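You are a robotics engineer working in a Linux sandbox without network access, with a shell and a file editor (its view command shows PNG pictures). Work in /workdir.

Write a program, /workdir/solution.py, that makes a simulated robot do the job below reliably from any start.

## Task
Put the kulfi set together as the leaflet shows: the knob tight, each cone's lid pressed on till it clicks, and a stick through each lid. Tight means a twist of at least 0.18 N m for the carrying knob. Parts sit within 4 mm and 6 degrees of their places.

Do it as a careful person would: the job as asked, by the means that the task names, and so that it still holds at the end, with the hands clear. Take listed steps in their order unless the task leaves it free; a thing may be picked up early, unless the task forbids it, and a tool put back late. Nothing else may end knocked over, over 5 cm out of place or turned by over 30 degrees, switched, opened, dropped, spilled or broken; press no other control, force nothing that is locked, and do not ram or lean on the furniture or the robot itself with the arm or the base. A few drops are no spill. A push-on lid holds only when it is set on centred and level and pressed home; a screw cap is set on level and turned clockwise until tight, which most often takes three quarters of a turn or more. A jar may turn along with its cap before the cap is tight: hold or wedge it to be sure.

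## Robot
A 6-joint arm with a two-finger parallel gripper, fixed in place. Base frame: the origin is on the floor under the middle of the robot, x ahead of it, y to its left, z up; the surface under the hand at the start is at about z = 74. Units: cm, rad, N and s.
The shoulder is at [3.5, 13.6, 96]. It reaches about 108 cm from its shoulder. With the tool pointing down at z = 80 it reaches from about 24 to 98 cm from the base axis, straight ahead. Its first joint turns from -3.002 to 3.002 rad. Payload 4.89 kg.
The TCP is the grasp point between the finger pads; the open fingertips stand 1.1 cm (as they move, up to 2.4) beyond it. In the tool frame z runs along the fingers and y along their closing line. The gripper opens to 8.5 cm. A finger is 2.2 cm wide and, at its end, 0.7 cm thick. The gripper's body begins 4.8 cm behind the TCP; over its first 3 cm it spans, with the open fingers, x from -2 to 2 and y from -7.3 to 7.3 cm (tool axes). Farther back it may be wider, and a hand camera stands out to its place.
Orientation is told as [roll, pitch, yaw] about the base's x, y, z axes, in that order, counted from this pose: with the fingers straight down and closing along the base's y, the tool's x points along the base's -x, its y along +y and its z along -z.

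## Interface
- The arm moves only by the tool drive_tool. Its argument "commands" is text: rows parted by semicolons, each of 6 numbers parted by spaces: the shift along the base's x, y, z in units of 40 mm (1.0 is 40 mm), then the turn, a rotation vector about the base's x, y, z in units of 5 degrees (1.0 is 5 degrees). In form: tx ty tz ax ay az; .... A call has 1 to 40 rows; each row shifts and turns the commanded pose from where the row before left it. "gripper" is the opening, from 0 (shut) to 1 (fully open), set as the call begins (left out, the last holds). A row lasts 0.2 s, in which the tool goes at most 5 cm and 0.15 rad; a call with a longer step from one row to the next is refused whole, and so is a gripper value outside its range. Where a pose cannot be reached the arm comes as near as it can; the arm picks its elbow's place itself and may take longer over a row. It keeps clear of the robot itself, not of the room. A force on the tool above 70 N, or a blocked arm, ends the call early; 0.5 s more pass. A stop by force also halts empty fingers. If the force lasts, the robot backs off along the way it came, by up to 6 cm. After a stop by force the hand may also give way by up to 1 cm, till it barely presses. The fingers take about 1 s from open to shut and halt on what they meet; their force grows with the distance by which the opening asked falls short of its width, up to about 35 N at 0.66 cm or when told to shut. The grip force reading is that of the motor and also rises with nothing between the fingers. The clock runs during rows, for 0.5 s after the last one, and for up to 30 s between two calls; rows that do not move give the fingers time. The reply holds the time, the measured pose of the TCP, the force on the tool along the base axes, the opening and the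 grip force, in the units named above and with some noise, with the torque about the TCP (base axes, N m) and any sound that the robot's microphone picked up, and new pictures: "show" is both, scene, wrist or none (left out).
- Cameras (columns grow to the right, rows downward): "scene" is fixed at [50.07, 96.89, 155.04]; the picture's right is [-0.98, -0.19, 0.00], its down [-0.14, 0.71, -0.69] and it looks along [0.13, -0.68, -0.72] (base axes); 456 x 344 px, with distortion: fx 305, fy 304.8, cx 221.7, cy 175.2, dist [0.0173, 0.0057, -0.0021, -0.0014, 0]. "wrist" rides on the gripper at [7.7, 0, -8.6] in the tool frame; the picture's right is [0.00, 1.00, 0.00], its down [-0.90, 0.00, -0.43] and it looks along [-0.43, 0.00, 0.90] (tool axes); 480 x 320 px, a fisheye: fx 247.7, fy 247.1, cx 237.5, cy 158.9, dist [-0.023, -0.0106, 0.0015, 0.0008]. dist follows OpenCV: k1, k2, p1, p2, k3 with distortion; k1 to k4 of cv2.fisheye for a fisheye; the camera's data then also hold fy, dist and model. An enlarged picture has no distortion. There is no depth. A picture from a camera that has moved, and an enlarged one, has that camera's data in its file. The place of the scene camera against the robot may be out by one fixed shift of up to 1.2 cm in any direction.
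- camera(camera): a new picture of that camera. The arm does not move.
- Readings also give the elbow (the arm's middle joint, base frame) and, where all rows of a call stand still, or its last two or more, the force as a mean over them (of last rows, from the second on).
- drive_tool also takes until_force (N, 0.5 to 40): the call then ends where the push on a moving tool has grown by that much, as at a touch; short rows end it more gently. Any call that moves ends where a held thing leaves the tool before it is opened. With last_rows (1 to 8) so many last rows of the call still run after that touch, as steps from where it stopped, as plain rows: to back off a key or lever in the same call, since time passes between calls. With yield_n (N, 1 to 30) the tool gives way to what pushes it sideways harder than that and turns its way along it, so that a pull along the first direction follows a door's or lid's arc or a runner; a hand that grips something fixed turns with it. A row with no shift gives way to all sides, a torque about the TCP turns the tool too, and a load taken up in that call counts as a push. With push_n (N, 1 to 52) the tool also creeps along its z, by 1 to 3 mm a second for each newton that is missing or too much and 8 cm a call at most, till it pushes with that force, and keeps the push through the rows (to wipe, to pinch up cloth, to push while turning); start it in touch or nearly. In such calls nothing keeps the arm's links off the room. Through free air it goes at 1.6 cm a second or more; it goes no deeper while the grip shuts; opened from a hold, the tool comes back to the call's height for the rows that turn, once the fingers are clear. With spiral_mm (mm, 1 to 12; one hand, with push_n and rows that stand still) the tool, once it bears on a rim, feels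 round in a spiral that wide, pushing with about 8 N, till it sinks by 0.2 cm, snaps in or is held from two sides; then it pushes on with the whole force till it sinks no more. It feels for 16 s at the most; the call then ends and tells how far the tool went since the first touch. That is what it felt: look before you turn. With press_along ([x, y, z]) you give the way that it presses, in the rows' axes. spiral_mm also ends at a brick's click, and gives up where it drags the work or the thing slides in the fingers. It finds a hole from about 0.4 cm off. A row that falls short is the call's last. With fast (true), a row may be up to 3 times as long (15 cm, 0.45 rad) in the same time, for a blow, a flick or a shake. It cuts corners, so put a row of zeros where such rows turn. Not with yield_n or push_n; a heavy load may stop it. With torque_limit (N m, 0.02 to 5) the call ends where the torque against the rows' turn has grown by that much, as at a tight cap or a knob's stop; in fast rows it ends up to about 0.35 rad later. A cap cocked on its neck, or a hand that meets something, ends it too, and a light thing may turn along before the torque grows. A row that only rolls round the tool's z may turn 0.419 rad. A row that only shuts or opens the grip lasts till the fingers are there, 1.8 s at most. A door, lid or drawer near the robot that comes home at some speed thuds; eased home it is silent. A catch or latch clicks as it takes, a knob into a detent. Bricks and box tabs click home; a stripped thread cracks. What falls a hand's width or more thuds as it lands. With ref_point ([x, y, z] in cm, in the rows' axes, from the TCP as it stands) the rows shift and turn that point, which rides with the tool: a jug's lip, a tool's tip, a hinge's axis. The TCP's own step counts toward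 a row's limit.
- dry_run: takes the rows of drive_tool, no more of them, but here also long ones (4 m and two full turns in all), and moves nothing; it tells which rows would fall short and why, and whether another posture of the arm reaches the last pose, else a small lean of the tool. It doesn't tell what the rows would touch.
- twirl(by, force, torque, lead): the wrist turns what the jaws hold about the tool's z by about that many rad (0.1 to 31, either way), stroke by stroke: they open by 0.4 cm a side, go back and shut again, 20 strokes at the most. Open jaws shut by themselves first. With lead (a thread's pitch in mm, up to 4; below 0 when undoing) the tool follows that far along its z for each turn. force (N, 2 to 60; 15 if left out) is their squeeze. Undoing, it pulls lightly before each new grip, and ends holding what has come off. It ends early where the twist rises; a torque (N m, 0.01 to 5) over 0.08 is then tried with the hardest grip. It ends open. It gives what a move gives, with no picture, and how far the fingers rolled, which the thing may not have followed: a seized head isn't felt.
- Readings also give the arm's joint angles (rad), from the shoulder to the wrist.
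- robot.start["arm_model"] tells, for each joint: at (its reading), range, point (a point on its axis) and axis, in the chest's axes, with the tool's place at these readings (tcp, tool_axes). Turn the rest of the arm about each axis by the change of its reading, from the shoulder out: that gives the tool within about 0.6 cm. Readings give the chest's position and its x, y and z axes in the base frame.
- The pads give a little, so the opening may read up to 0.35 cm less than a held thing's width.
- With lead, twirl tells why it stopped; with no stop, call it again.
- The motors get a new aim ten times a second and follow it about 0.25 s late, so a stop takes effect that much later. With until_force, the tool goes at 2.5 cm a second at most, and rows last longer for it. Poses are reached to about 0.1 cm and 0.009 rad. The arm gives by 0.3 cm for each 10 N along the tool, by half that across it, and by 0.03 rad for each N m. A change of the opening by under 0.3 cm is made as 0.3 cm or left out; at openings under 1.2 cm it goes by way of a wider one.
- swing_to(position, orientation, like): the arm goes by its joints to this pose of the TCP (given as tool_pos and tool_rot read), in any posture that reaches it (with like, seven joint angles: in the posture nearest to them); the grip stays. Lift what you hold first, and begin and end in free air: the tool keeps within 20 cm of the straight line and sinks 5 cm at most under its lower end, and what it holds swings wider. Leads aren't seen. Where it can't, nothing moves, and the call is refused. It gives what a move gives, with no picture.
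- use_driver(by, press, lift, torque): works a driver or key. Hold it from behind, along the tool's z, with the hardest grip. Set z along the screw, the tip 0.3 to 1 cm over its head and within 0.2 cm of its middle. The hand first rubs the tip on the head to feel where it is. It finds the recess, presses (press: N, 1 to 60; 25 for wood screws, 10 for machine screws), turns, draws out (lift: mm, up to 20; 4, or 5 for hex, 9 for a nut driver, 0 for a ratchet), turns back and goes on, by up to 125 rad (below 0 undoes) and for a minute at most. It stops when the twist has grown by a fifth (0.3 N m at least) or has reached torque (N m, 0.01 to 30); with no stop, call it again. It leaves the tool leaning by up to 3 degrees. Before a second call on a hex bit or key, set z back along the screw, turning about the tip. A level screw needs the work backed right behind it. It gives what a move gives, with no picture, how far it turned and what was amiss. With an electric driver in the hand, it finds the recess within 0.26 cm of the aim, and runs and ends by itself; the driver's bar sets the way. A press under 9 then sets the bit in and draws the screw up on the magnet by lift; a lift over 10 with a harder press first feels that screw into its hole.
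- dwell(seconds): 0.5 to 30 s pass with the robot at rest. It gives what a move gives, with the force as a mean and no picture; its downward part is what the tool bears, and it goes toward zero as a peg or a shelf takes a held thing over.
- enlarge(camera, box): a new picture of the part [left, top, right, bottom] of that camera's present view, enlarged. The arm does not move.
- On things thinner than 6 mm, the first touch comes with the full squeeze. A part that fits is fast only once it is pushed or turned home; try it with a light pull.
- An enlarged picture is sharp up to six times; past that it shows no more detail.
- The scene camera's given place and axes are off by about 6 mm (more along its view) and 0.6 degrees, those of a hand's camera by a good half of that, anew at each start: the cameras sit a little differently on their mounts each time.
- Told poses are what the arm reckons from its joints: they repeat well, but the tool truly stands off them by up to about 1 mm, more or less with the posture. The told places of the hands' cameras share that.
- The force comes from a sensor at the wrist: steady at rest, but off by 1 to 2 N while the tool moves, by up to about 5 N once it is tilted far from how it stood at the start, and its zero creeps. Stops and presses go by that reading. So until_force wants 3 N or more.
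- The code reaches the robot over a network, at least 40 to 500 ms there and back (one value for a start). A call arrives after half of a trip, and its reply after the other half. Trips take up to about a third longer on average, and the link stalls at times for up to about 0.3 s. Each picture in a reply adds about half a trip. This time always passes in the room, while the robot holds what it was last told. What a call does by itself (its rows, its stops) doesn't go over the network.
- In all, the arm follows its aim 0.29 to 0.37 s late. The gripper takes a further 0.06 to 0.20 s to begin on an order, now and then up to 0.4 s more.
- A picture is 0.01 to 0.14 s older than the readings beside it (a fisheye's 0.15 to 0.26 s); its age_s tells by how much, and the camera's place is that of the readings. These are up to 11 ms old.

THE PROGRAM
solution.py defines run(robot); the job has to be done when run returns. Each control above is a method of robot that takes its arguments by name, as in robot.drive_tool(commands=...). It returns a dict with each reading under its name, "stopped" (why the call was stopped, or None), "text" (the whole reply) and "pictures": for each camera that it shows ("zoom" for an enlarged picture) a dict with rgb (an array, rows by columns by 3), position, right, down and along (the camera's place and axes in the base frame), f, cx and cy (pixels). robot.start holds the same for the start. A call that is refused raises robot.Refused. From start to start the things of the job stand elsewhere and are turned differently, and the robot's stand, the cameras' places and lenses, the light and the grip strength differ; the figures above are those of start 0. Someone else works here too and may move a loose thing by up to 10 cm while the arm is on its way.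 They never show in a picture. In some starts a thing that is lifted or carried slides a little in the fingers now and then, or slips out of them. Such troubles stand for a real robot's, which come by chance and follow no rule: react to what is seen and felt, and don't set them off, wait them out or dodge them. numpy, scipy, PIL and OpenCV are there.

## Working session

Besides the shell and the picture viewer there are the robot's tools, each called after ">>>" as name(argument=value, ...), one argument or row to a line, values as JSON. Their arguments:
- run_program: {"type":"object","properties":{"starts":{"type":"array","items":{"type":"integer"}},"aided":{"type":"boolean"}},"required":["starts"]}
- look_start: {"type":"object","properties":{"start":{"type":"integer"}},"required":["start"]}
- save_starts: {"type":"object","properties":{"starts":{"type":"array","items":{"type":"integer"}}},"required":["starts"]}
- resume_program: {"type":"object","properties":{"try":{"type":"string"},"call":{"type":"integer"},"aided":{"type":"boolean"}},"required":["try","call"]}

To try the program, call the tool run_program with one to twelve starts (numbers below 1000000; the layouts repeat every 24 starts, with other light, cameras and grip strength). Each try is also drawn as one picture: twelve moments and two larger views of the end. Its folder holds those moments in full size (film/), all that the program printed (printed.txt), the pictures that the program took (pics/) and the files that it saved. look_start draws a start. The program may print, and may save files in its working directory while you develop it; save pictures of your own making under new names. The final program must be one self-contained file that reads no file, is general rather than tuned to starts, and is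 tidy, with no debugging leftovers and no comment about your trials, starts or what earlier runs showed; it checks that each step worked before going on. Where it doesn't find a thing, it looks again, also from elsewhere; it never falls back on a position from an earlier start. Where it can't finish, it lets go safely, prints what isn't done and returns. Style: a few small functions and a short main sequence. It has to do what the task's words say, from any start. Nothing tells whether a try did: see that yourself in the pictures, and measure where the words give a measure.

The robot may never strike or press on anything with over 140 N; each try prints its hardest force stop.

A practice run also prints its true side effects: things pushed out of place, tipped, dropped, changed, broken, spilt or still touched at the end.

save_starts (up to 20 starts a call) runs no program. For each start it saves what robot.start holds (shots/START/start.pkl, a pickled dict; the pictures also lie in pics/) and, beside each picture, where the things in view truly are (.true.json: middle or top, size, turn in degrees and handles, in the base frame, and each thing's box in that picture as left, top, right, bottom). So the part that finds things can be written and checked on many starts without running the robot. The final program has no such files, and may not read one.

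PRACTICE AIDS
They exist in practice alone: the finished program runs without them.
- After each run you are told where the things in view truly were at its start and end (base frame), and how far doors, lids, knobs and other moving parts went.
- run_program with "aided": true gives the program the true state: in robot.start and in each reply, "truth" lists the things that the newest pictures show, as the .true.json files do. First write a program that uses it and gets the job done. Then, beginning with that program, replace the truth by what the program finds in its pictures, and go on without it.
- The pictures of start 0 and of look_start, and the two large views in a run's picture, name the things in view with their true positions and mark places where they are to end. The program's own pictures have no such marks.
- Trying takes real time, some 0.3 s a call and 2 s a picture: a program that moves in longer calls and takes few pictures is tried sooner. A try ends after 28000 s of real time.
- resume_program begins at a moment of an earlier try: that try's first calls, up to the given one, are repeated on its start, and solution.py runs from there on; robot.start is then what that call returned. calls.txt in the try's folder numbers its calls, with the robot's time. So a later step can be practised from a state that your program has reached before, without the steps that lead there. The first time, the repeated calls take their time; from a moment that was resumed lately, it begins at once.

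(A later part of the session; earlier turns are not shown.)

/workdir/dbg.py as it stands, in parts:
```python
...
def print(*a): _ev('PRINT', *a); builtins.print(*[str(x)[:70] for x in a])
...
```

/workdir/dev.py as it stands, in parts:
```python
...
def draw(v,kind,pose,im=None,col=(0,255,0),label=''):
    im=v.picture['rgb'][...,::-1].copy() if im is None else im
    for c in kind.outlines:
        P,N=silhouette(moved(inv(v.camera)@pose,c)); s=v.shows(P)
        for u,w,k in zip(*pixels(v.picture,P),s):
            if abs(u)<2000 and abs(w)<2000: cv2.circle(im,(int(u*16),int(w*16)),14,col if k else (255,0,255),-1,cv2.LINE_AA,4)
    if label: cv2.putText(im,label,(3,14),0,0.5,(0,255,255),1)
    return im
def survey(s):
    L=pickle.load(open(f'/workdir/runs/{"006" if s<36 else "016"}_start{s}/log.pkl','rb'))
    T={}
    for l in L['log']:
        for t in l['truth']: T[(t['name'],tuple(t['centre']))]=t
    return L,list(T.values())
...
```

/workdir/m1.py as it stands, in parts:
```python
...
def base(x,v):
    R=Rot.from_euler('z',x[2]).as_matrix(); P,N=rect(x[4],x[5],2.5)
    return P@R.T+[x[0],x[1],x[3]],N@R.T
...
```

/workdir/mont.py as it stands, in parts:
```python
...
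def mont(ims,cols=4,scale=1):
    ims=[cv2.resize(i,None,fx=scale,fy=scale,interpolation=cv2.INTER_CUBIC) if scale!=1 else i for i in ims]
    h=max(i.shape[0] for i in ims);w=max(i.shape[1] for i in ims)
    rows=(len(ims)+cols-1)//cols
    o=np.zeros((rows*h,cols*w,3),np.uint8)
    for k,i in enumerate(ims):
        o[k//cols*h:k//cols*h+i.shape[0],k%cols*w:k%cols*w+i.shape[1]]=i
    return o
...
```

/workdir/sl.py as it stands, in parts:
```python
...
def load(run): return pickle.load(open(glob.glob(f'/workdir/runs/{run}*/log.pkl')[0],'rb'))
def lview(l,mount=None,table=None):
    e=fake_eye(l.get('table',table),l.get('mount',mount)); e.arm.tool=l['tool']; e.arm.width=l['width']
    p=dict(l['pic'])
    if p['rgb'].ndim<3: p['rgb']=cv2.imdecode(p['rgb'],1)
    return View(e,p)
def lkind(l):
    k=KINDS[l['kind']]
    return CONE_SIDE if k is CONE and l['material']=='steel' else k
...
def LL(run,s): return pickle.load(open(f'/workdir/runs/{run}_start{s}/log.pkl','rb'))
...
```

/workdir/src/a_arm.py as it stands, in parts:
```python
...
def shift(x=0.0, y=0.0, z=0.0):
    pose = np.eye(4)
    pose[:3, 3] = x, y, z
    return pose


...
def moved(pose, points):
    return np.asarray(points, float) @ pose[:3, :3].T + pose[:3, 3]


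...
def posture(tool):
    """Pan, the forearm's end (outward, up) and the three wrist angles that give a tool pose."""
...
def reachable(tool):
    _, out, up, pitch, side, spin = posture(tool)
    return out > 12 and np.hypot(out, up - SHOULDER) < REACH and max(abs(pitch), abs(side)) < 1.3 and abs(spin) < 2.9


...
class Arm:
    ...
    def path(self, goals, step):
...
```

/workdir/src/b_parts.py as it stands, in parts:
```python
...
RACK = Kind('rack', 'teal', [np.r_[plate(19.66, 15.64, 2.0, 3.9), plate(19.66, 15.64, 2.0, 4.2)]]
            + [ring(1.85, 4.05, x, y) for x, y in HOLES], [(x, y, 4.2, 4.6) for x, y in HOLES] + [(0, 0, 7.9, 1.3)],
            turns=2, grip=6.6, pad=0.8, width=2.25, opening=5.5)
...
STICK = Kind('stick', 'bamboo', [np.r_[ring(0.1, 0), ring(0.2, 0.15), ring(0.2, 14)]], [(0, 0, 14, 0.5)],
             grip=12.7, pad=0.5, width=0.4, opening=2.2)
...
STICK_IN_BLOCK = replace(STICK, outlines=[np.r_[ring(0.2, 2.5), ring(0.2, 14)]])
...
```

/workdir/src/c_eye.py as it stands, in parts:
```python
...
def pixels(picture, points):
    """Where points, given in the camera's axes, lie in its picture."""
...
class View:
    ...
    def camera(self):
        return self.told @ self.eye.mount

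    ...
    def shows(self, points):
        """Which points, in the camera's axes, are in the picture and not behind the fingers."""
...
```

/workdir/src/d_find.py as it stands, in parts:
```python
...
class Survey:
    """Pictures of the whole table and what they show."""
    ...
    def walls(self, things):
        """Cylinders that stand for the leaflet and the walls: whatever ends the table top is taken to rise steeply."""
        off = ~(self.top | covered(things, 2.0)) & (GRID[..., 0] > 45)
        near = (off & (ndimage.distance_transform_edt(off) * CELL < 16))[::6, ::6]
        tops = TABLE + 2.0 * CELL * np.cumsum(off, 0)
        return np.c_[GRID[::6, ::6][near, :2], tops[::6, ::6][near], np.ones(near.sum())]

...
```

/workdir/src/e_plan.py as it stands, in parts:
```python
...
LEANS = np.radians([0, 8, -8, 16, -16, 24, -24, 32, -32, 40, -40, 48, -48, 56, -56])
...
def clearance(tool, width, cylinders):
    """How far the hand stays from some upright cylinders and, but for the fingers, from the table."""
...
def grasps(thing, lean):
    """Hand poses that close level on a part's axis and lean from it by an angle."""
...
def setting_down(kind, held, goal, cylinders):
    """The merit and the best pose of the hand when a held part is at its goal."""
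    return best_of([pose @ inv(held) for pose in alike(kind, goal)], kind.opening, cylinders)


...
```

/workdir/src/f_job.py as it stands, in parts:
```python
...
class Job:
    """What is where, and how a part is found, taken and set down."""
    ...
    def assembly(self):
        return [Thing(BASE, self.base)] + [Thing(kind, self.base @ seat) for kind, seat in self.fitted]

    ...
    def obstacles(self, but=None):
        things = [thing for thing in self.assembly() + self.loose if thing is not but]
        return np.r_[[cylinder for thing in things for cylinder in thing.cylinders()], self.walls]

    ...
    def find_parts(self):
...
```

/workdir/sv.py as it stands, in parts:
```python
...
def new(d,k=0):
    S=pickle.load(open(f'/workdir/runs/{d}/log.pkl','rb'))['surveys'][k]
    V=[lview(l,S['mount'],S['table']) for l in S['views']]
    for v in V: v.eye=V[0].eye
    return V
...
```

```bash
cd /workdir
python3 ev.py 023 | grep -v "lowered lid 0.[345]" | grep -v "inspect rack" | cut -c1-190
```

```text
== 023_start65
  [35 t73] PRINT rack: no rack is in sight and in reach
  [58 t125] SURVEY r(79,74) l(58,-11) l(53,9) l(71,-4) l(72,11) l(80,-15) l(93,-13) b(77,52) s(79,51) s(77,48) s(74,49) s(80,55) s(75,53) s(77,57) c(82,-5) c(85,7) c(91,-2) c(80,14) c(59,25)
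  [58 t125] PRINT rack: no rack is in sight and in reach
  [82 t180] SURVEY r(79,74) l(58,-11) l(53,9) l(71,-4) l(72,11) l(80,-15) l(93,-13) b(77,52) s(79,51) s(74,49) s(76,53) s(77,48) s(80,55) s(77,57) c(82,-5) c(85,7) c(91,-2) c(80,14) c(59,25)
  [82 t180] PRINT rack: no rack is in sight and in reach
  [82 t180] PRINT Not done: a rack could not be fitted.
== 023_start66
  [64 t144] #7 inspect knob q=0.71F 62.98,18.97,88.94 d 0.08,0.11,-0.05 0,0,0
  [99 t383] #16 measure cone q=0.09 70.00,-11.69,74.00 d 0.92,-0.86,-0.00 0,0,1
  [99 t383] PRINT cone: the cone is not where it was expected
  [122 t434] SURVEY l(46,4) l(62,-12) l(52,-19) l(50,-29) l(65,-1) l(82,11) b(81,40) s(81,44) s(84,37) s(83,41) s(79,39) s(81,36) s(77,43) c(81,-1) c(79,22) c(74,-1) c(89,-9) c(68,-19)
  [188 t576] #35 check_base rack q=0.34 63.03,18.91,75.00 d 0.01,0.08,-0.00 0,-0,-0
  [310 t834] STOP 67.10,25.48,89.60 -1,1,-1 2.32  row 3: the held thing left the tool; the commanded pose is now the measured one
  [327 t865] STOP 59.39,12.15,86.39 -0,1,-1 1.37  row 9: the force on the tool passed its limit at 71 N (the readings are from af
  [404 t1033] #82 measure stick q=0.48 77.53,42.64,74.51 d -0.04,-0.11,0.00 2,0,-0
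  [404 t1033] PRINT stick: the stick is not where it was expected
  [428 t1090] SURVEY b(81,40) s(81,45) s(84,37) s(83,41) s(77,43)
  [432 t1100] #83 measure stick q=0.52 77.53,42.67,74.51 d -0.01,-0.17,-0.00 2,0,0
  [432 t1100] PRINT stick: the stick is not where it was expected
  [456 t1156] SURVEY b(81,40) s(81,45) s(82,41) s(84,37) s(77,43)
  [460 t1166] #84 measure stick q=0.50 77.48,42.64,74.51 d -0.10,-0.10,0.00 2,0,-0
  [460 t1166] PRINT stick: the stick is not where it was expected
  [460 t1166] PRINT Not done: a stick could not be fitted.
== 023_start67
  [57 t138] #5 measure knob q=1.00 73.97,63.76,74.00 d 0.51,-0.20,-0.07 0,0,1
  [67 t161] lowered knob -0.02 off 0.00,-0.04
  [453 t1202] PRINT The kulfi set is put together.
== 023_start68
  [67 t158] lowered knob 0.00 off 0.01,-0.10
  [453 t1189] PRINT The kulfi set is put together.
== 023_start69
  [57 t121] #5 measure knob q=0.95 49.74,31.45,74.00 d 0.26,0.55,0.00 0,0,-1
  [64 t134] #7 inspect knob q=1.00F 63.91,38.69,89.00 d 0.09,0.20,-0.01 2,2,-0
  [70 t142] SPIRAL 64.03,38.52,86.95 0,-1,1 3.04  row 1: it sank and bears again, or is held from two sides; the commanded pose i ch: [-0.16, 0.12, -0.67]
  [257 t684] STOP 66.98,31.66,88.69 0,-0,0 2.28  row 3: the held thing left the tool; the commanded pose is now the measured one
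  [343 t848] PRINT lid: the lid did not click
  [345 t850] STOP 61.15,45.71,89.63 1,0,1 2.36  row 3: the held thing left the tool; the commanded pose is now the measured one
  [345 t851] SURVEY b(86,52) s(84,54) s(88,52) s(83,50) s(86,49) s(86,57) s(90,56)
  [345 t851] PRINT lid: stopped in row 3: the held thing left the tool; the commanded pose is now the measured one
  [369 t905] SURVEY b(86,52) s(84,54) s(89,56) s(86,48) s(88,52) s(83,50) s(86,57)
  [369 t905] PRINT lid: no lid is in sight and in reach
  [369 t905] PRINT Not done: a lid could not be fitted.
== 023_start70
  [207 t608] STOP 70.53,26.13,89.86 1,-0,0 2.35  row 4: the held thing left the tool; the commanded pose is now the measured one
  [277 t748] PRINT lid: the lid sits askew
  [280 t752] #59 inspect lid q=1.00F 69.61,32.01,94.98 d -0.03,0.00,0.39 -1,0,0
  [355 t898] lowered stick 8.08 off 0.07,0.00
  [360 t913] PRINT stick: the stick met nothing
  [369 t938] PRINT stick: the stick met nothing
  [391 t989] SURVEY b(77,45) s(79,45) s(75,45) s(76,49) s(78,41) s(80,49)
  [392 t989] STOP 56.12,43.40,106.54 1,-0,0 0.0 thud row 9: the held thing left the tool; the commanded pose is now the measured one
  [392 t992] PRINT stick: stopped in row 9: the held thing left the tool; the commanded pose is now the measured one
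  [392 t992] PRINT Not done: a stick could not be fitted.
== 023_start71
  [49 t123] lowered rack 0.77 off 0.07,-0.01
  [445 t1205] PRINT The kulfi set is put together.
== 023_start72
  [344 t852] #74 confirm stick q=1.00F 56.13,22.58,75.22 d 0.43,0.07,0.15 1,-3,-0
  [444 t1103] PRINT The kulfi set is put together.
== 023_start73
  [152 t485] #31 measure cone q=0.15 82.12,20.32,74.00 d 0.90,0.92,0.00 0,0,1
  [152 t485] PRINT cone: the cone is not where it was expected
  [175 t539] SURVEY l(43,1) l(48,22) l(56,12) l(37,15) l(65,-10) l(55,-13) b(80,46) s(79,50) s(83,49) s(76,44) s(80,42) s(78,47) s(81,45) c(87,-3)
  [193 t582] PRINT cone: no cone is in sight and in reach
  [216 t634] SURVEY l(43,1) l(48,22) l(37,15) l(56,12) l(65,-10) l(55,-13) b(80,46) s(83,49) s(76,44) s(81,45) s(80,42) s(79,50) s(78,47)
  [216 t634] PRINT cone: no cone is in sight and in reach
  [240 t693] SURVEY l(43,1) l(48,22) l(37,15) l(56,12) l(65,-10) l(55,-13) b(80,46) s(76,44) s(80,42) s(83,48) s(81,45) s(78,47) s(79,50)
  [240 t693] PRINT cone: no cone is in sight and in reach
  [240 t693] PRINT Not done: a cone could not be fitted.
== 023_start74
  [44 t98] STOP 64.44,54.58,85.44 -0,-0,-0 0.0  row 5: the held thing left the tool; the commanded pose is now the measured one
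  [44 t100] PRINT rack: stopped in row 5: the held thing left the tool; the commanded pose is now the measured one
  [68 t159] SURVEY r(64,54) l(42,-3) l(39,8) l(60,-14) l(73,-18) l(57,10) l(82,13) b(83,50) s(85,54) s(81,53) s(80,49) s(85,46) s(80,46) s(85,50) c(76,24) c(68,20) c(89,-2) c(79,5) c(70,1) c
  [84 t197] SPIRAL 45.67,31.28,82.35 1,-0,-0 2.59  row 1: it sank and bears again, or is held from two sides; the commanded pose i ch: [-0.05, 0.14, -0.05]
  [240 t715] STOP 45.40,26.70,88.95 -0,-0,0 2.32  row 3: the held thing left the tool; the commanded pose is now the measured one
  [311 t870] STOP 51.63,26.29,89.88 -0,0,0 2.36  row 3: the held thing left the tool; the commanded pose is now the measured one
  [331 t916] STOP 40.02,35.90,86.41 -0,-0,1 2.32 thud row 9: the force on the tool passed its limit at 78 N (the readings are from af
  [392 t1054] #79 inspect stick q=1.00F 39.24,56.17,88.89 d -0.99,-0.17,0.24 -0,-4,0
  [410 t1096] STOP 38.32,55.48,102.25 -0,0,1 0.0 thud row 26: the held thing left the tool; the commanded pose is now the measured on
  [410 t1101] PRINT stick: stopped in row 26: the held thing left the tool; the commanded pose is now the measured one
  [434 t1160] SURVEY b(83,50) s(85,54) s(81,54) s(85,49) s(81,50)
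  [438 t1170] #84 measure stick q=0.12 81.21,49.79,74.51 d -0.06,0.33,0.01 1,-1,-0
  [438 t1170] PRINT stick: the stick is not where it was expected
  [462 t1229] SURVEY b(83,50) s(85,54) s(85,49) s(81,53)
  [492 t1309] #92 inspect stick q=1.00F 46.01,7.04,88.75 d -0.05,-0.07,0.24 -0,-2,0
  [511 t1359] #97 inspect stick q=1.00F 45.98,7.19,88.88 d 0.12,-0.07,0.12 0,-1,0
  [519 t1382] PRINT stick: no stick is in sight and in reach
  [543 t1440] SURVEY b(83,50)
  [543 t1440] PRINT stick: no stick is in sight and in reach
  [567 t1500] SURVEY b(83,50)
  [567 t1500] PRINT stick: no stick is in sight and in reach
  [567 t1500] PRINT Not done: a stick could not be fitted.
== 023_start75
  [57 t130] #5 measure knob q=0.98 81.83,63.81,74.00 d -0.24,0.57,0.11 1,-0,2
  [63 t140] STOP 76.85,60.28,94.23 1,-0,-1 0.0 thud row 6: the held thing left the tool; the commanded pose is now the measured one
  [63 t142] PRINT knob: stopped in row 6: the held thing left the tool; the commanded pose is now the measured one
  [87 t198] SURVEY l(48,-14) l(59,-4) l(71,-4) l(83,9) l(48,21) l(76,-23) b(73,53) s(76,57) s(71,49) s(75,49) s(72,57) s(75,53) s(71,53) c(45,1) c(38,-9) c(85,-5) c(75,33) c(67,-21) c(52,13)
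  [87 t198] pick knob 81.6,56.2,74.0 tilt 48 spin 1.5 room 0.3
  [94 t217] #8 measure knob q=0.43 81.13,56.30,74.00 d -0.42,0.05,0.46 0,0,0
  [94 t217] PRINT knob: the knob is not where it was expected
  [118 t273] SURVEY l(48,-14) l(71,-4) l(59,-4) l(83,9) l(48,21) l(76,-23) b(73,53) s(76,57) s(75,49) s(72,57) s(71,50) s(71,54) s(75,53) c(38,-9) c(45,1) c(85,-5) c(75,33) c(67,-21) c(52,13
  [129 t301] #11 inspect knob q=0.89F 57.25,41.89,77.88 d -0.04,-0.17,0.18 3,-7,-1
  [132 t308] lowered knob -0.04 off 0.04,-0.00
  [150 t357] lowered knob 1.39 off 0.00,0.03
  [150 t357] PRINT knob: the knob did not go onto the thread
  [150 t357] PRINT Not done: a knob could not be fitted.
== 023_start76
  [39 t98] #0 measure rack q=0.42 58.23,50.27,74.00 d -0.92,-0.01,0.00 -0,-0,-1
  [39 t98] PRINT rack: the rack is not where it was expected
  [63 t159] SURVEY r(53,57) l(44,5) l(63,5) l(81,-6) l(58,14) l(57,30) l(91,-1) b(86,50) s(89,52) s(83,47) s(86,45) s(88,49) s(84,50) s(85,54) c(76,4) c(72,-4) c(54,-10) c(83,-16) c(72,-12) 
  [78 t200] lowered rack 1.74 off 0.02,0.15
  [86 t215] #6 measure knob q=1.00 65.57,69.60,74.00 d -0.58,0.46,0.08 0,-0,3
  [96 t242] lowered knob -0.08 off -0.02,-0.01
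  [108 t269] #11 inspect knob q=0.47 82.02,28.42,88.94 d 0.07,0.14,-0.00 0,0,1
  [261 t790] STOP 57.64,14.40,81.60 -0,0,-0 0.0  row 5: the held thing left the tool; the commanded pose is now the measured one
  [261 t792] PRINT lid: stopped in row 5: the held thing left the tool; the commanded pose is now the measured one
  [284 t849] SURVEY l(81,-6) l(58,14) l(63,5) l(57,30) l(91,-1) b(86,50) s(89,52) s(86,54) s(86,45) s(87,49) s(84,50) s(83,47)
  [308 t906] STOP 77.81,28.75,89.69 -1,0,-0 2.32  row 3: the held thing left the tool; the commanded pose is now the measured one
  [370 t1039] STOP 81.33,1.83,95.79 -1,0,0 0.0 thud row 7: the held thing left the tool; the commanded pose is now the measured one
  [370 t1041] PRINT lid: stopped in row 7: the held thing left the tool; the commanded pose is now the measured one
  [393 t1098] SURVEY l(79,-6) l(91,-1) b(86,50) s(89,53) s(88,49) s(86,45) s(85,54) s(84,50) s(83,47)
  [558 t1497] PRINT The kulfi set is put together.
```

```bash
cd /workdir && python3 ev.py 023 70 345 392 | cut -c1-150; python3 - <<'E'
import pickle
for s,cs in ((69,range(322,347)),(70,list(range(272,278))+list(range(353,362)))):
    L=pickle.load(open(f'runs/023_start{s}/log.pkl','rb'))
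    for c in L['calls']:
        if c[0] in cs: r=c[3]; print(s,c[0],c[2],r['time_s'],r['tool_pos'],r['ft_force'],r['width'],(r['stopped'] or '')[:30],r['heard'] or '')
E
```

```text
[346 t876] #73 measure stick q=1.00 74.68,41.46,74.52 d 0.44,-0.28,0.00 -2,-2,0
[348 t881] width 0.35
[350 t886] #74 inspect stick q=0.88 41.94,36.99,89.03 d 0.48,-0.00,-0.00 -0,2,0
[352 t891] #75 push_stick lid q=0.91 70.60,25.98,82.40 d -0.13,0.04,0.00 -0,-0,-0
[355 t895] touch 70.72,26.13,96.71 0,-0,2 0.35
[355 t898] lowered stick 8.08 off 0.07,0.00
[360 t913] PRINT stick: the stick met nothing
[363 t920] #76 inspect stick q=0.98 42.94,37.41,89.05 d -0.65,-0.08,0.01 0,-2,0
[365 t924] #77 push_stick lid q=0.91 70.52,26.02,82.40 d -0.06,0.09,-0.00 -0,-0,-0
[369 t938] PRINT stick: the stick met nothing
[391 t989] SURVEY b(77,45) s(79,45) s(75,45) s(76,49) s(78,41) s(80,49)
[392 t989] STOP 56.12,43.40,106.54 1,-0,0 0.0 thud row 9: the held thing left the tool; the commanded pose is now the measured one
[392 t992] PRINT stick: stopped in row 9: the held thing left the tool; the commanded pose is now the measured one
[392 t992] PRINT Not done: a stick could not be fitted.
69 322 {} 809.4 [61.12, 45.57, 88.04] [0.9, 0.4, 0.8] 1.44  
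69 323 {'until_force': 4.0} 811.8 [61.17, 45.54, 86.49] [0.4, -0.4, 0.9] 1.44 stopped in row 9: the force on 
69 324 {'gripper': 0.27058823529411763} 813.6 [61.17, 45.54, 86.49] [0.6, -0.4, 1.0] 2.32  
69 325 {} 815.5 [61.23, 45.7, 87.26] [-0.3, -0.4, 0.8] 2.32  
69 326 {'until_force': 4.0} 818.1 [61.21, 45.72, 86.41] [0.0, 0.0, 1.5] 2.32 stopped in row 10: the force o 
69 327 {} 819.6 [61.23, 45.7, 86.4] [-0.8, 0.7, 5.4] 2.36  
69 328 {} 821.2 [61.22, 45.74, 86.38] [-1.5, -0.9, 11.3] 2.36  
69 329 {} 822.8 [61.19, 45.74, 86.37] [-0.5, -0.8, 15.6] 2.36  
69 330 {} 824.4 [61.22, 45.76, 86.36] [-2.4, -1.2, 19.6] 2.4  
69 331 {} 826.7 [61.31, 45.7, 86.37] [-1.6, -1.7, 22.5] 2.24  
69 332 {} 828.3 [61.3, 45.71, 86.37] [-3.2, -1.3, 28.1] 2.2  
69 333 {} 829.9 [61.3, 45.72, 86.36] [-4.1, -1.8, 32.1] 2.24  
69 334 {} 831.5 [61.3, 45.73, 86.35] [-4.6, -2.0, 36.3] 2.28  
69 335 {} 833.9 [61.3, 45.76, 86.33] [-5.3, -3.4, 39.5] 2.36  
69 336 {} 836.3 [61.32, 45.76, 86.3] [-5.5, -2.8, 42.7] 2.52  
69 337 {} 837.9 [61.3, 45.79, 86.32] [-7.5, -3.0, 50.7] 2.24  
69 338 {} 840.1 [61.24, 45.67, 84.2] [-0.8, 0.1, 14.1] 7.56  
69 339 {} 841.8 [61.28, 45.69, 84.1] [-1.5, -0.2, 16.6] 7.68  
69 340 {} 843.4 [61.28, 45.72, 84.03] [-2.6, -0.1, 20.5] 7.76  
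69 341 {} 845.0 [61.29, 45.72, 83.97] [-3.8, 0.6, 23.4] 7.84  
69 342 {} 846.7 [61.26, 45.79, 83.86] [-5.2, 2.2, 26.2] 8.04  
69 343 {} 848.4 [61.21, 45.9, 83.72] [-6.5, 3.2, 28.2] 8.32  
69 344 {} 849.8 [61.21, 45.91, 83.72] [-6.3, 3.4, 28.1] 8.32  
69 345 {} 851.3 [61.15, 45.71, 89.63] [0.8, 0.0, 0.8] 2.36 stopped in row 3: the held thi 
69 346 {} 852.8 [61.15, 45.71, 89.63] [0.6, -0.6, 0.6] 2.32  
70 272 {'until_force': 4.0} 737.5 [69.59, 32.18, 86.58] [1.0, -0.2, 1.1] 1.45 stopped in row 8: the force on 
70 273 {'gripper': 0.27058823529411763} 739.4 [69.59, 32.18, 86.58] [0.9, -0.2, 0.6] 2.33  
70 274 {} 741.3 [69.51, 32.16, 87.33] [0.3, -0.2, 0.3] 2.33  
70 275 {'until_force': 4.0} 743.9 [69.47, 32.2, 86.6] [-0.1, -0.4, 2.6] 2.33 stopped in row 9: the force on 
70 276 {} 745.4 [69.5, 32.14, 86.69] [-0.1, -0.1, 0.1] 2.33  
70 277 {'gripper': 0.0} 747.5 [69.5, 32.14, 86.7] [0.2, -0.2, 0.3] 1.45  
70 353 {} 893.2 [70.68, 26.06, 100.04] [-0.1, 0.2, 8.8] 0.35  
70 354 {} 894.6 [70.69, 26.14, 99.42] [0.0, -0.1, 14.4] 0.35  
70 355 {'until_force': 4.0} 897.8 [70.72, 26.13, 96.71] [0.5, -0.4, 2.1] 0.35 stopped in row 12: the force o 
70 356 {} 899.3 [70.65, 26.12, 98.72] [0.3, -0.2, 0.6] 0.35  
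70 357 {} 901.2 [70.06, 26.01, 99.67] [0.1, -0.2, 0.5] 0.35  
70 358 {} 902.7 [70.14, 26.05, 99.09] [-0.1, 0.2, 0.3] 0.35  
70 359 {'until_force': 4.0} 911.6 [70.21, 26.04, 87.81] [0.2, -0.4, 1.1] 0.35  
70 360 {'until_force': 4.0} 912.7 [70.21, 26.04, 87.83] [0.3, -0.3, 1.2] 0.35  
70 361 {} 914.1 [70.21, 26.04, 87.82] [0.3, -0.4, 0.9] 0.35  
```

```bash
cd /workdir && python3 - <<'E'
import sys; sys.path.insert(0,'/workdir')
from sl import *
ims=[]
def show(s,sel):
    L=LL('023',s)['log']
    for i,l in enumerate(L):
        if sel(i,l):
            k=lkind(l)
            if k is STICK and l['tag']=='measure': k=STICK_IN_BLOCK
            ims.append(draw(lview(l),k,l['pose'],label=f"{s} {i} {l['kind']} {l['tag']} {l['share']:.2f}"))
show(66,lambda i,l:i in (82,))
show(70,lambda i,l:345<l['call']<368 and l['tag']!='measure')
show(75,lambda i,l:i in (8,9,11))
cv2.imwrite('v/a.png',mont(ims,4,0.7))
E
```

```text
(no output)
```

View /workdir/v/a.png

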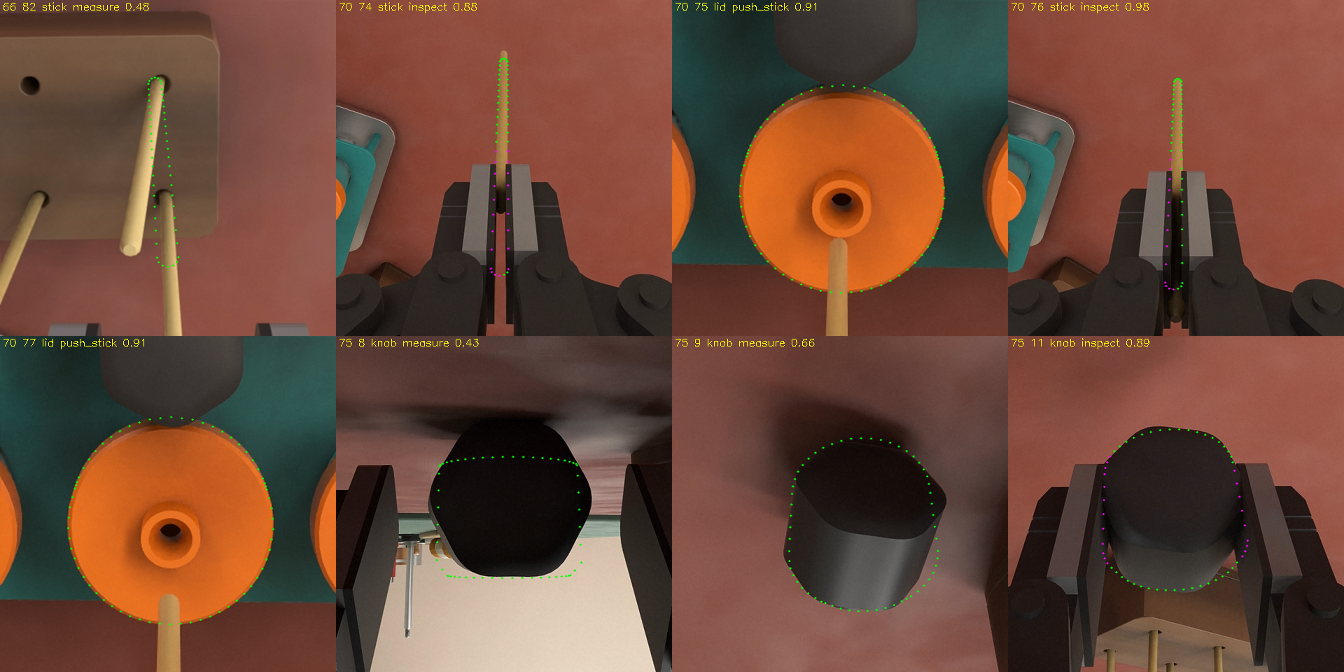

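```bash
cd /workdir && cat > t8.py <<'E'
import sys,glob,pickle,re,numpy as np
rows=[]
for d in sorted(sum([glob.glob(f'runs/{r}_start*') for r in sys.argv[1:]],[])):
    L=pickle.load(open(d+'/log.pkl','rb')); C=L['calls']
    for l in open(d+'/events.txt'):
        m=re.match(r'\[(\d+) t\d+\] lowered lid (\S+) off (\S+),(\S+)',l)
        if not m or float(m[2])<0.03 and 0: continue
        n=int(m[1]); i=[k for k,c in enumerate(C) if c[0]==n][0]
        seq=C[i:i+20]
        if seq[0][3]['tool_pos'][2]<84 or len(seq)<5: continue
        z=[c[3]['tool_pos'][2] for c in seq]; F=[c[3]['ft_force'][2] for c in seq]
        k=[j for j,c in enumerate(seq) if c[3]['heard'] and 'snap' in str(c[3]['heard'])]
        k=k[0] if k else None
        spike=any('70 N' in (c[3]['stopped'] or '') or 'its limit' in (c[3]['stopped'] or '') for c in seq[:k or 10])
        rows.append((float(m[2]),z[3]-85.92,(z[k-1]-85.92) if k else 9,F[k-1] if k else 99,F[k] if k else 99,spike,seq[0][3]['width'],d[-2:]))
rows.sort()
for r in rows: print('%.2f %.2f %.2f %.0f %.0f'%r[:5],'SPIKE' if r[5] else '',r[7],end=' | ')
E
python3 t8.py 022 023
```

```text
0.10 0.11 0.06 16 18  62 | 0.11 0.10 0.05 11 14  70 | 0.11 0.11 0.06 20 23  69 | 0.11 0.13 0.08 11 14  67 | 0.11 0.15 0.10 15 17  71 | 0.12 0.08 0.04 18 22  66 | 0.12 0.09 0.02 18 21  66 | 0.12 0.10 0.06 11 13  68 | 0.12 0.12 0.08 12 16  74 | 0.12 0.13 0.07 14 17  57 | 0.12 0.13 0.09 13 15  72 | 0.12 0.15 0.08 11 14  71 | 0.12 0.15 0.10 18 21  63 | 0.12 0.22 0.15 20 25  76 | 0.13 0.10 0.02 22 25  60 | 0.13 0.12 0.07 20 23  62 | 0.13 0.13 0.04 17 21  68 | 0.13 0.13 0.09 12 15  72 | 0.13 0.15 0.06 21 23  58 | 0.13 0.15 0.11 18 21  58 | 0.14 0.10 0.01 23 27  70 | 0.14 0.10 0.04 15 18  70 | 0.14 0.11 0.02 15 19  60 | 0.14 0.11 0.02 24 27  59 | 0.14 0.11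 0.06 16 19  57 | 0.14 0.12 0.04 16 20  68 | 0.14 0.12 0.08 12 15  67 | 0.14 0.13 0.06 19 22  67 | 0.14 0.15 0.04 20 23  62 | 0.15 0.09 0.03 14 17  70 | 0.15 0.09 0.05 12 14  60 | 0.15 0.10 0.04 16 19  59 | 0.15 0.10 0.05 17 18  68 | 0.15 0.11 0.05 17 17  74 | 0.15 0.12 0.04 17 19  70 | 0.15 0.12 0.04 20 24  72 | 0.15 0.12 0.07 14 16  57 | 0.15 0.13 0.04 21 24  72 | 0.15 0.13 0.08 12 15  72 | 0.15 0.13 0.08 15 18  71 | 0.15 0.14 0.07 15 17  67 | 0.15 0.15 0.07 19 22  69 | 0.15 0.16 0.11 11 12  58 | 0.15 0.17 0.08 17 19  63 | 0.15 0.24 0.19 18 20  76 | 0.16 0.12 0.04 21 24  62 | 0.16 0.13 0.07 17 19  57 | 0.16 0.13 0.08 11 13  67 | 0.16 0.13 0.11 10 12  71 | 0.16 0.14 0.09 11 15  74 | 0.17 0.10 0.05 12 15  59 | 0.17 0.22 0.16 15 20  76 | 0.21 0.10 0.06 11 13  70 | 0.21 0.25 0.19 15 17  76 | 0.24 0.26 0.18 19 22  76 | 0.31 0.11 0.06 9 14  60 | 0.36 0.14 0.07 18 22  69 | 0.37 0.08 0.03 16 19 SPIKE 66 | 0.38 0.16 0.08 17 20  71 | 0.40 0.12 0.04 19 25  74 | 0.44 0.10 0.01 21 26  60 | 0.44 0.49 9.00 99 99  69 | 0.45 0.08 0.03 19 21  60 | 0.45 0.13 0.09 14 16  57 | 0.45 0.47 0.44 11 5  59 | 0.46 0.08 0.03 15 18  66 | 0.46 0.11 0.03 19 22  62 | 0.46 0.12 0.05 16 20  62 | 0.46 0.49 0.04 21 24 SPIKE 74 | 0.47 0.12 0.08 11 17  74 | 0.48 0.12 0.08 11 15  72 | 0.48 0.15 0.10 11 14  58 | 0.49 0.10 0.04 19 22  66 | 0.49 0.11 0.04 20 24  68 | 0.49 0.12 0.05 20 24  67 | 0.49 0.12 0.08 22 22  57 | 0.49 0.14 0.08 20 22  69 | 0.49 0.14 0.09 14 16  71 | 0.49 0.15 0.08 19 21  58 | 0.49 0.38 0.03 13 16  59 | 0.50 0.10 0.05 11 13  68 | 0.50 0.43 0.02 17 19  66 | 0.50 0.68 0.06 11 13  70 | 0.51 0.14 0.06 20 23  58 | 0.51 0.45 0.03 12 16 SPIKE 59 | 0.52 0.13 0.07 14 16  69 | 0.53 0.24 0.17 17 21  76 | 
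```

```bash
cd /workdir
python3 - <<'E'
import sys; sys.path.insert(0,'/workdir')
from sv import *
import scipy; print(scipy.__version__)
V=new('023_start65'); S=LL('023',65)['surveys'][0]
j=Job.__new__(Job); j.survey=Survey(V); j.base=S['base']; j.fitted=[]; j.kind=None; j.find_parts(); j.walls=j.survey.walls(j.assembly()+j.loose)
t=j.loose[0]; print(xyw(t.pose)); cyl=j.obstacles(but=t)
for lean in LEANS:
    for tool in grasps(t,lean):
        if np.hypot(posture(tool)[1],posture(tool)[2]-96)<84: print(round(np.degrees(lean)),posture(tool),reachable(tool),reachable(shift(z=7)@tool),round(np.hypot(posture(tool)[1],posture(tool)[2]-96),1),round(clearance(tool,5.5,cyl),2),round(clearance(tool,5.5,j.walls),2), setting_down(RACK,inv(tool)@t.pose,j.base@shift(z=1),cyl)[0])
E
```

```text
1.16.1
[78.711 73.58  74.    96.644]
32 [ 0.737 83.606 97.272 -0.47  -0.314 -0.546] False False 83.6 4.96 8.5 1.3375025638524105
-32 [ 0.737 83.606 97.272 -0.47  -0.314  2.596] False False 83.6 4.96 8.5 1.3770940543154453
40 [ 0.516 83.788 96.643 -0.316  0.634  1.066] False False 83.8 1.67 6.87 1.4874229870642641
40 [ 0.755 82.189 94.166 -0.593 -0.394 -0.518] False False 82.2 4.35 6.87 1.1944813230320361
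-40 [ 0.755 82.189 94.166 -0.593 -0.394  2.624] False False 82.2 4.35 8.12 1.3844238048536113
-40 [ 0.516 83.788 96.643 -0.316  0.634 -2.075] False False 83.8 2.01 8.12 -inf
48 [ 0.491 82.749 93.558 -0.387  0.763  1.039] False False 82.8 -0.94 4.98 1.4785757174000536
48 [ 0.772 81.201 90.723 -0.722 -0.471 -0.476] False False 81.4 4.61 4.98 0.9179239950317161
-48 [ 0.772 81.201 90.723 -0.722 -0.471  2.666] False False 81.4 4.61 7.65 1.3933518914695213
-48 [ 0.491 82.749 93.558 -0.387  0.763 -2.103] False False 82.8 -0.94 7.65 -inf
56 [ 0.469 82.056 90.016 -0.474  0.891  0.988] False False 82.3 -4.66 3.08 1.3109940775202609
56 [ 0.787 80.69  87.004 -0.86  -0.542 -0.418] False True 81.2 3.08 3.08 -inf
-56 [ 0.787 80.69  87.004 -0.86  -0.542  2.723] False True 81.2 5.68 5.97 -inf
-56 [ 0.469 82.056 90.016 -0.474  0.891 -2.154] False False 82.3 -4.66 5.97 -inf
```

View /workdir/runs/023_start65/film/00.png

```text
The path /workdir/runs/023_start65/film/00.png does not exist. Please provide a valid path.
```

```bash
cd /workdir && cp -r src src_v1 && python3 - <<'E'
import sys; sys.path.insert(0,'/workdir')
from sv import *
ims=[]
for d,k,P,r in (('023_start73',1,(84.5,28.2,75.8),9),('023_start74',2,(34.9,61.4,74.2),10),('023_start75',1,(81.3,56.3,75.5),6),('022_start64',2,(62.7,23.2,81),15)):
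    V=new(d,k); V.sort(key=lambda v:norm(v.camera[:3,3]-P)+99*(not v.shows(moved(inv(v.camera),[P]))[0]))
    for v in V[:3]:
        q=moved(inv(v.camera),[P]); c,w=pixels(v.picture,q); m=int(r*247/norm(q)); 
        im=cv2.getRectSubPix(v.picture['rgb'][...,::-1].copy(),(2*m,2*m),(float(c[0]),float(w[0])))
        ims.append(cv2.resize(im,(240,240),interpolation=cv2.INTER_CUBIC))
cv2.imwrite('v/a.png',np.vstack([np.hstack(ims[i:i+6]) for i in (0,6)]))
E
```

```text
(no output)
```

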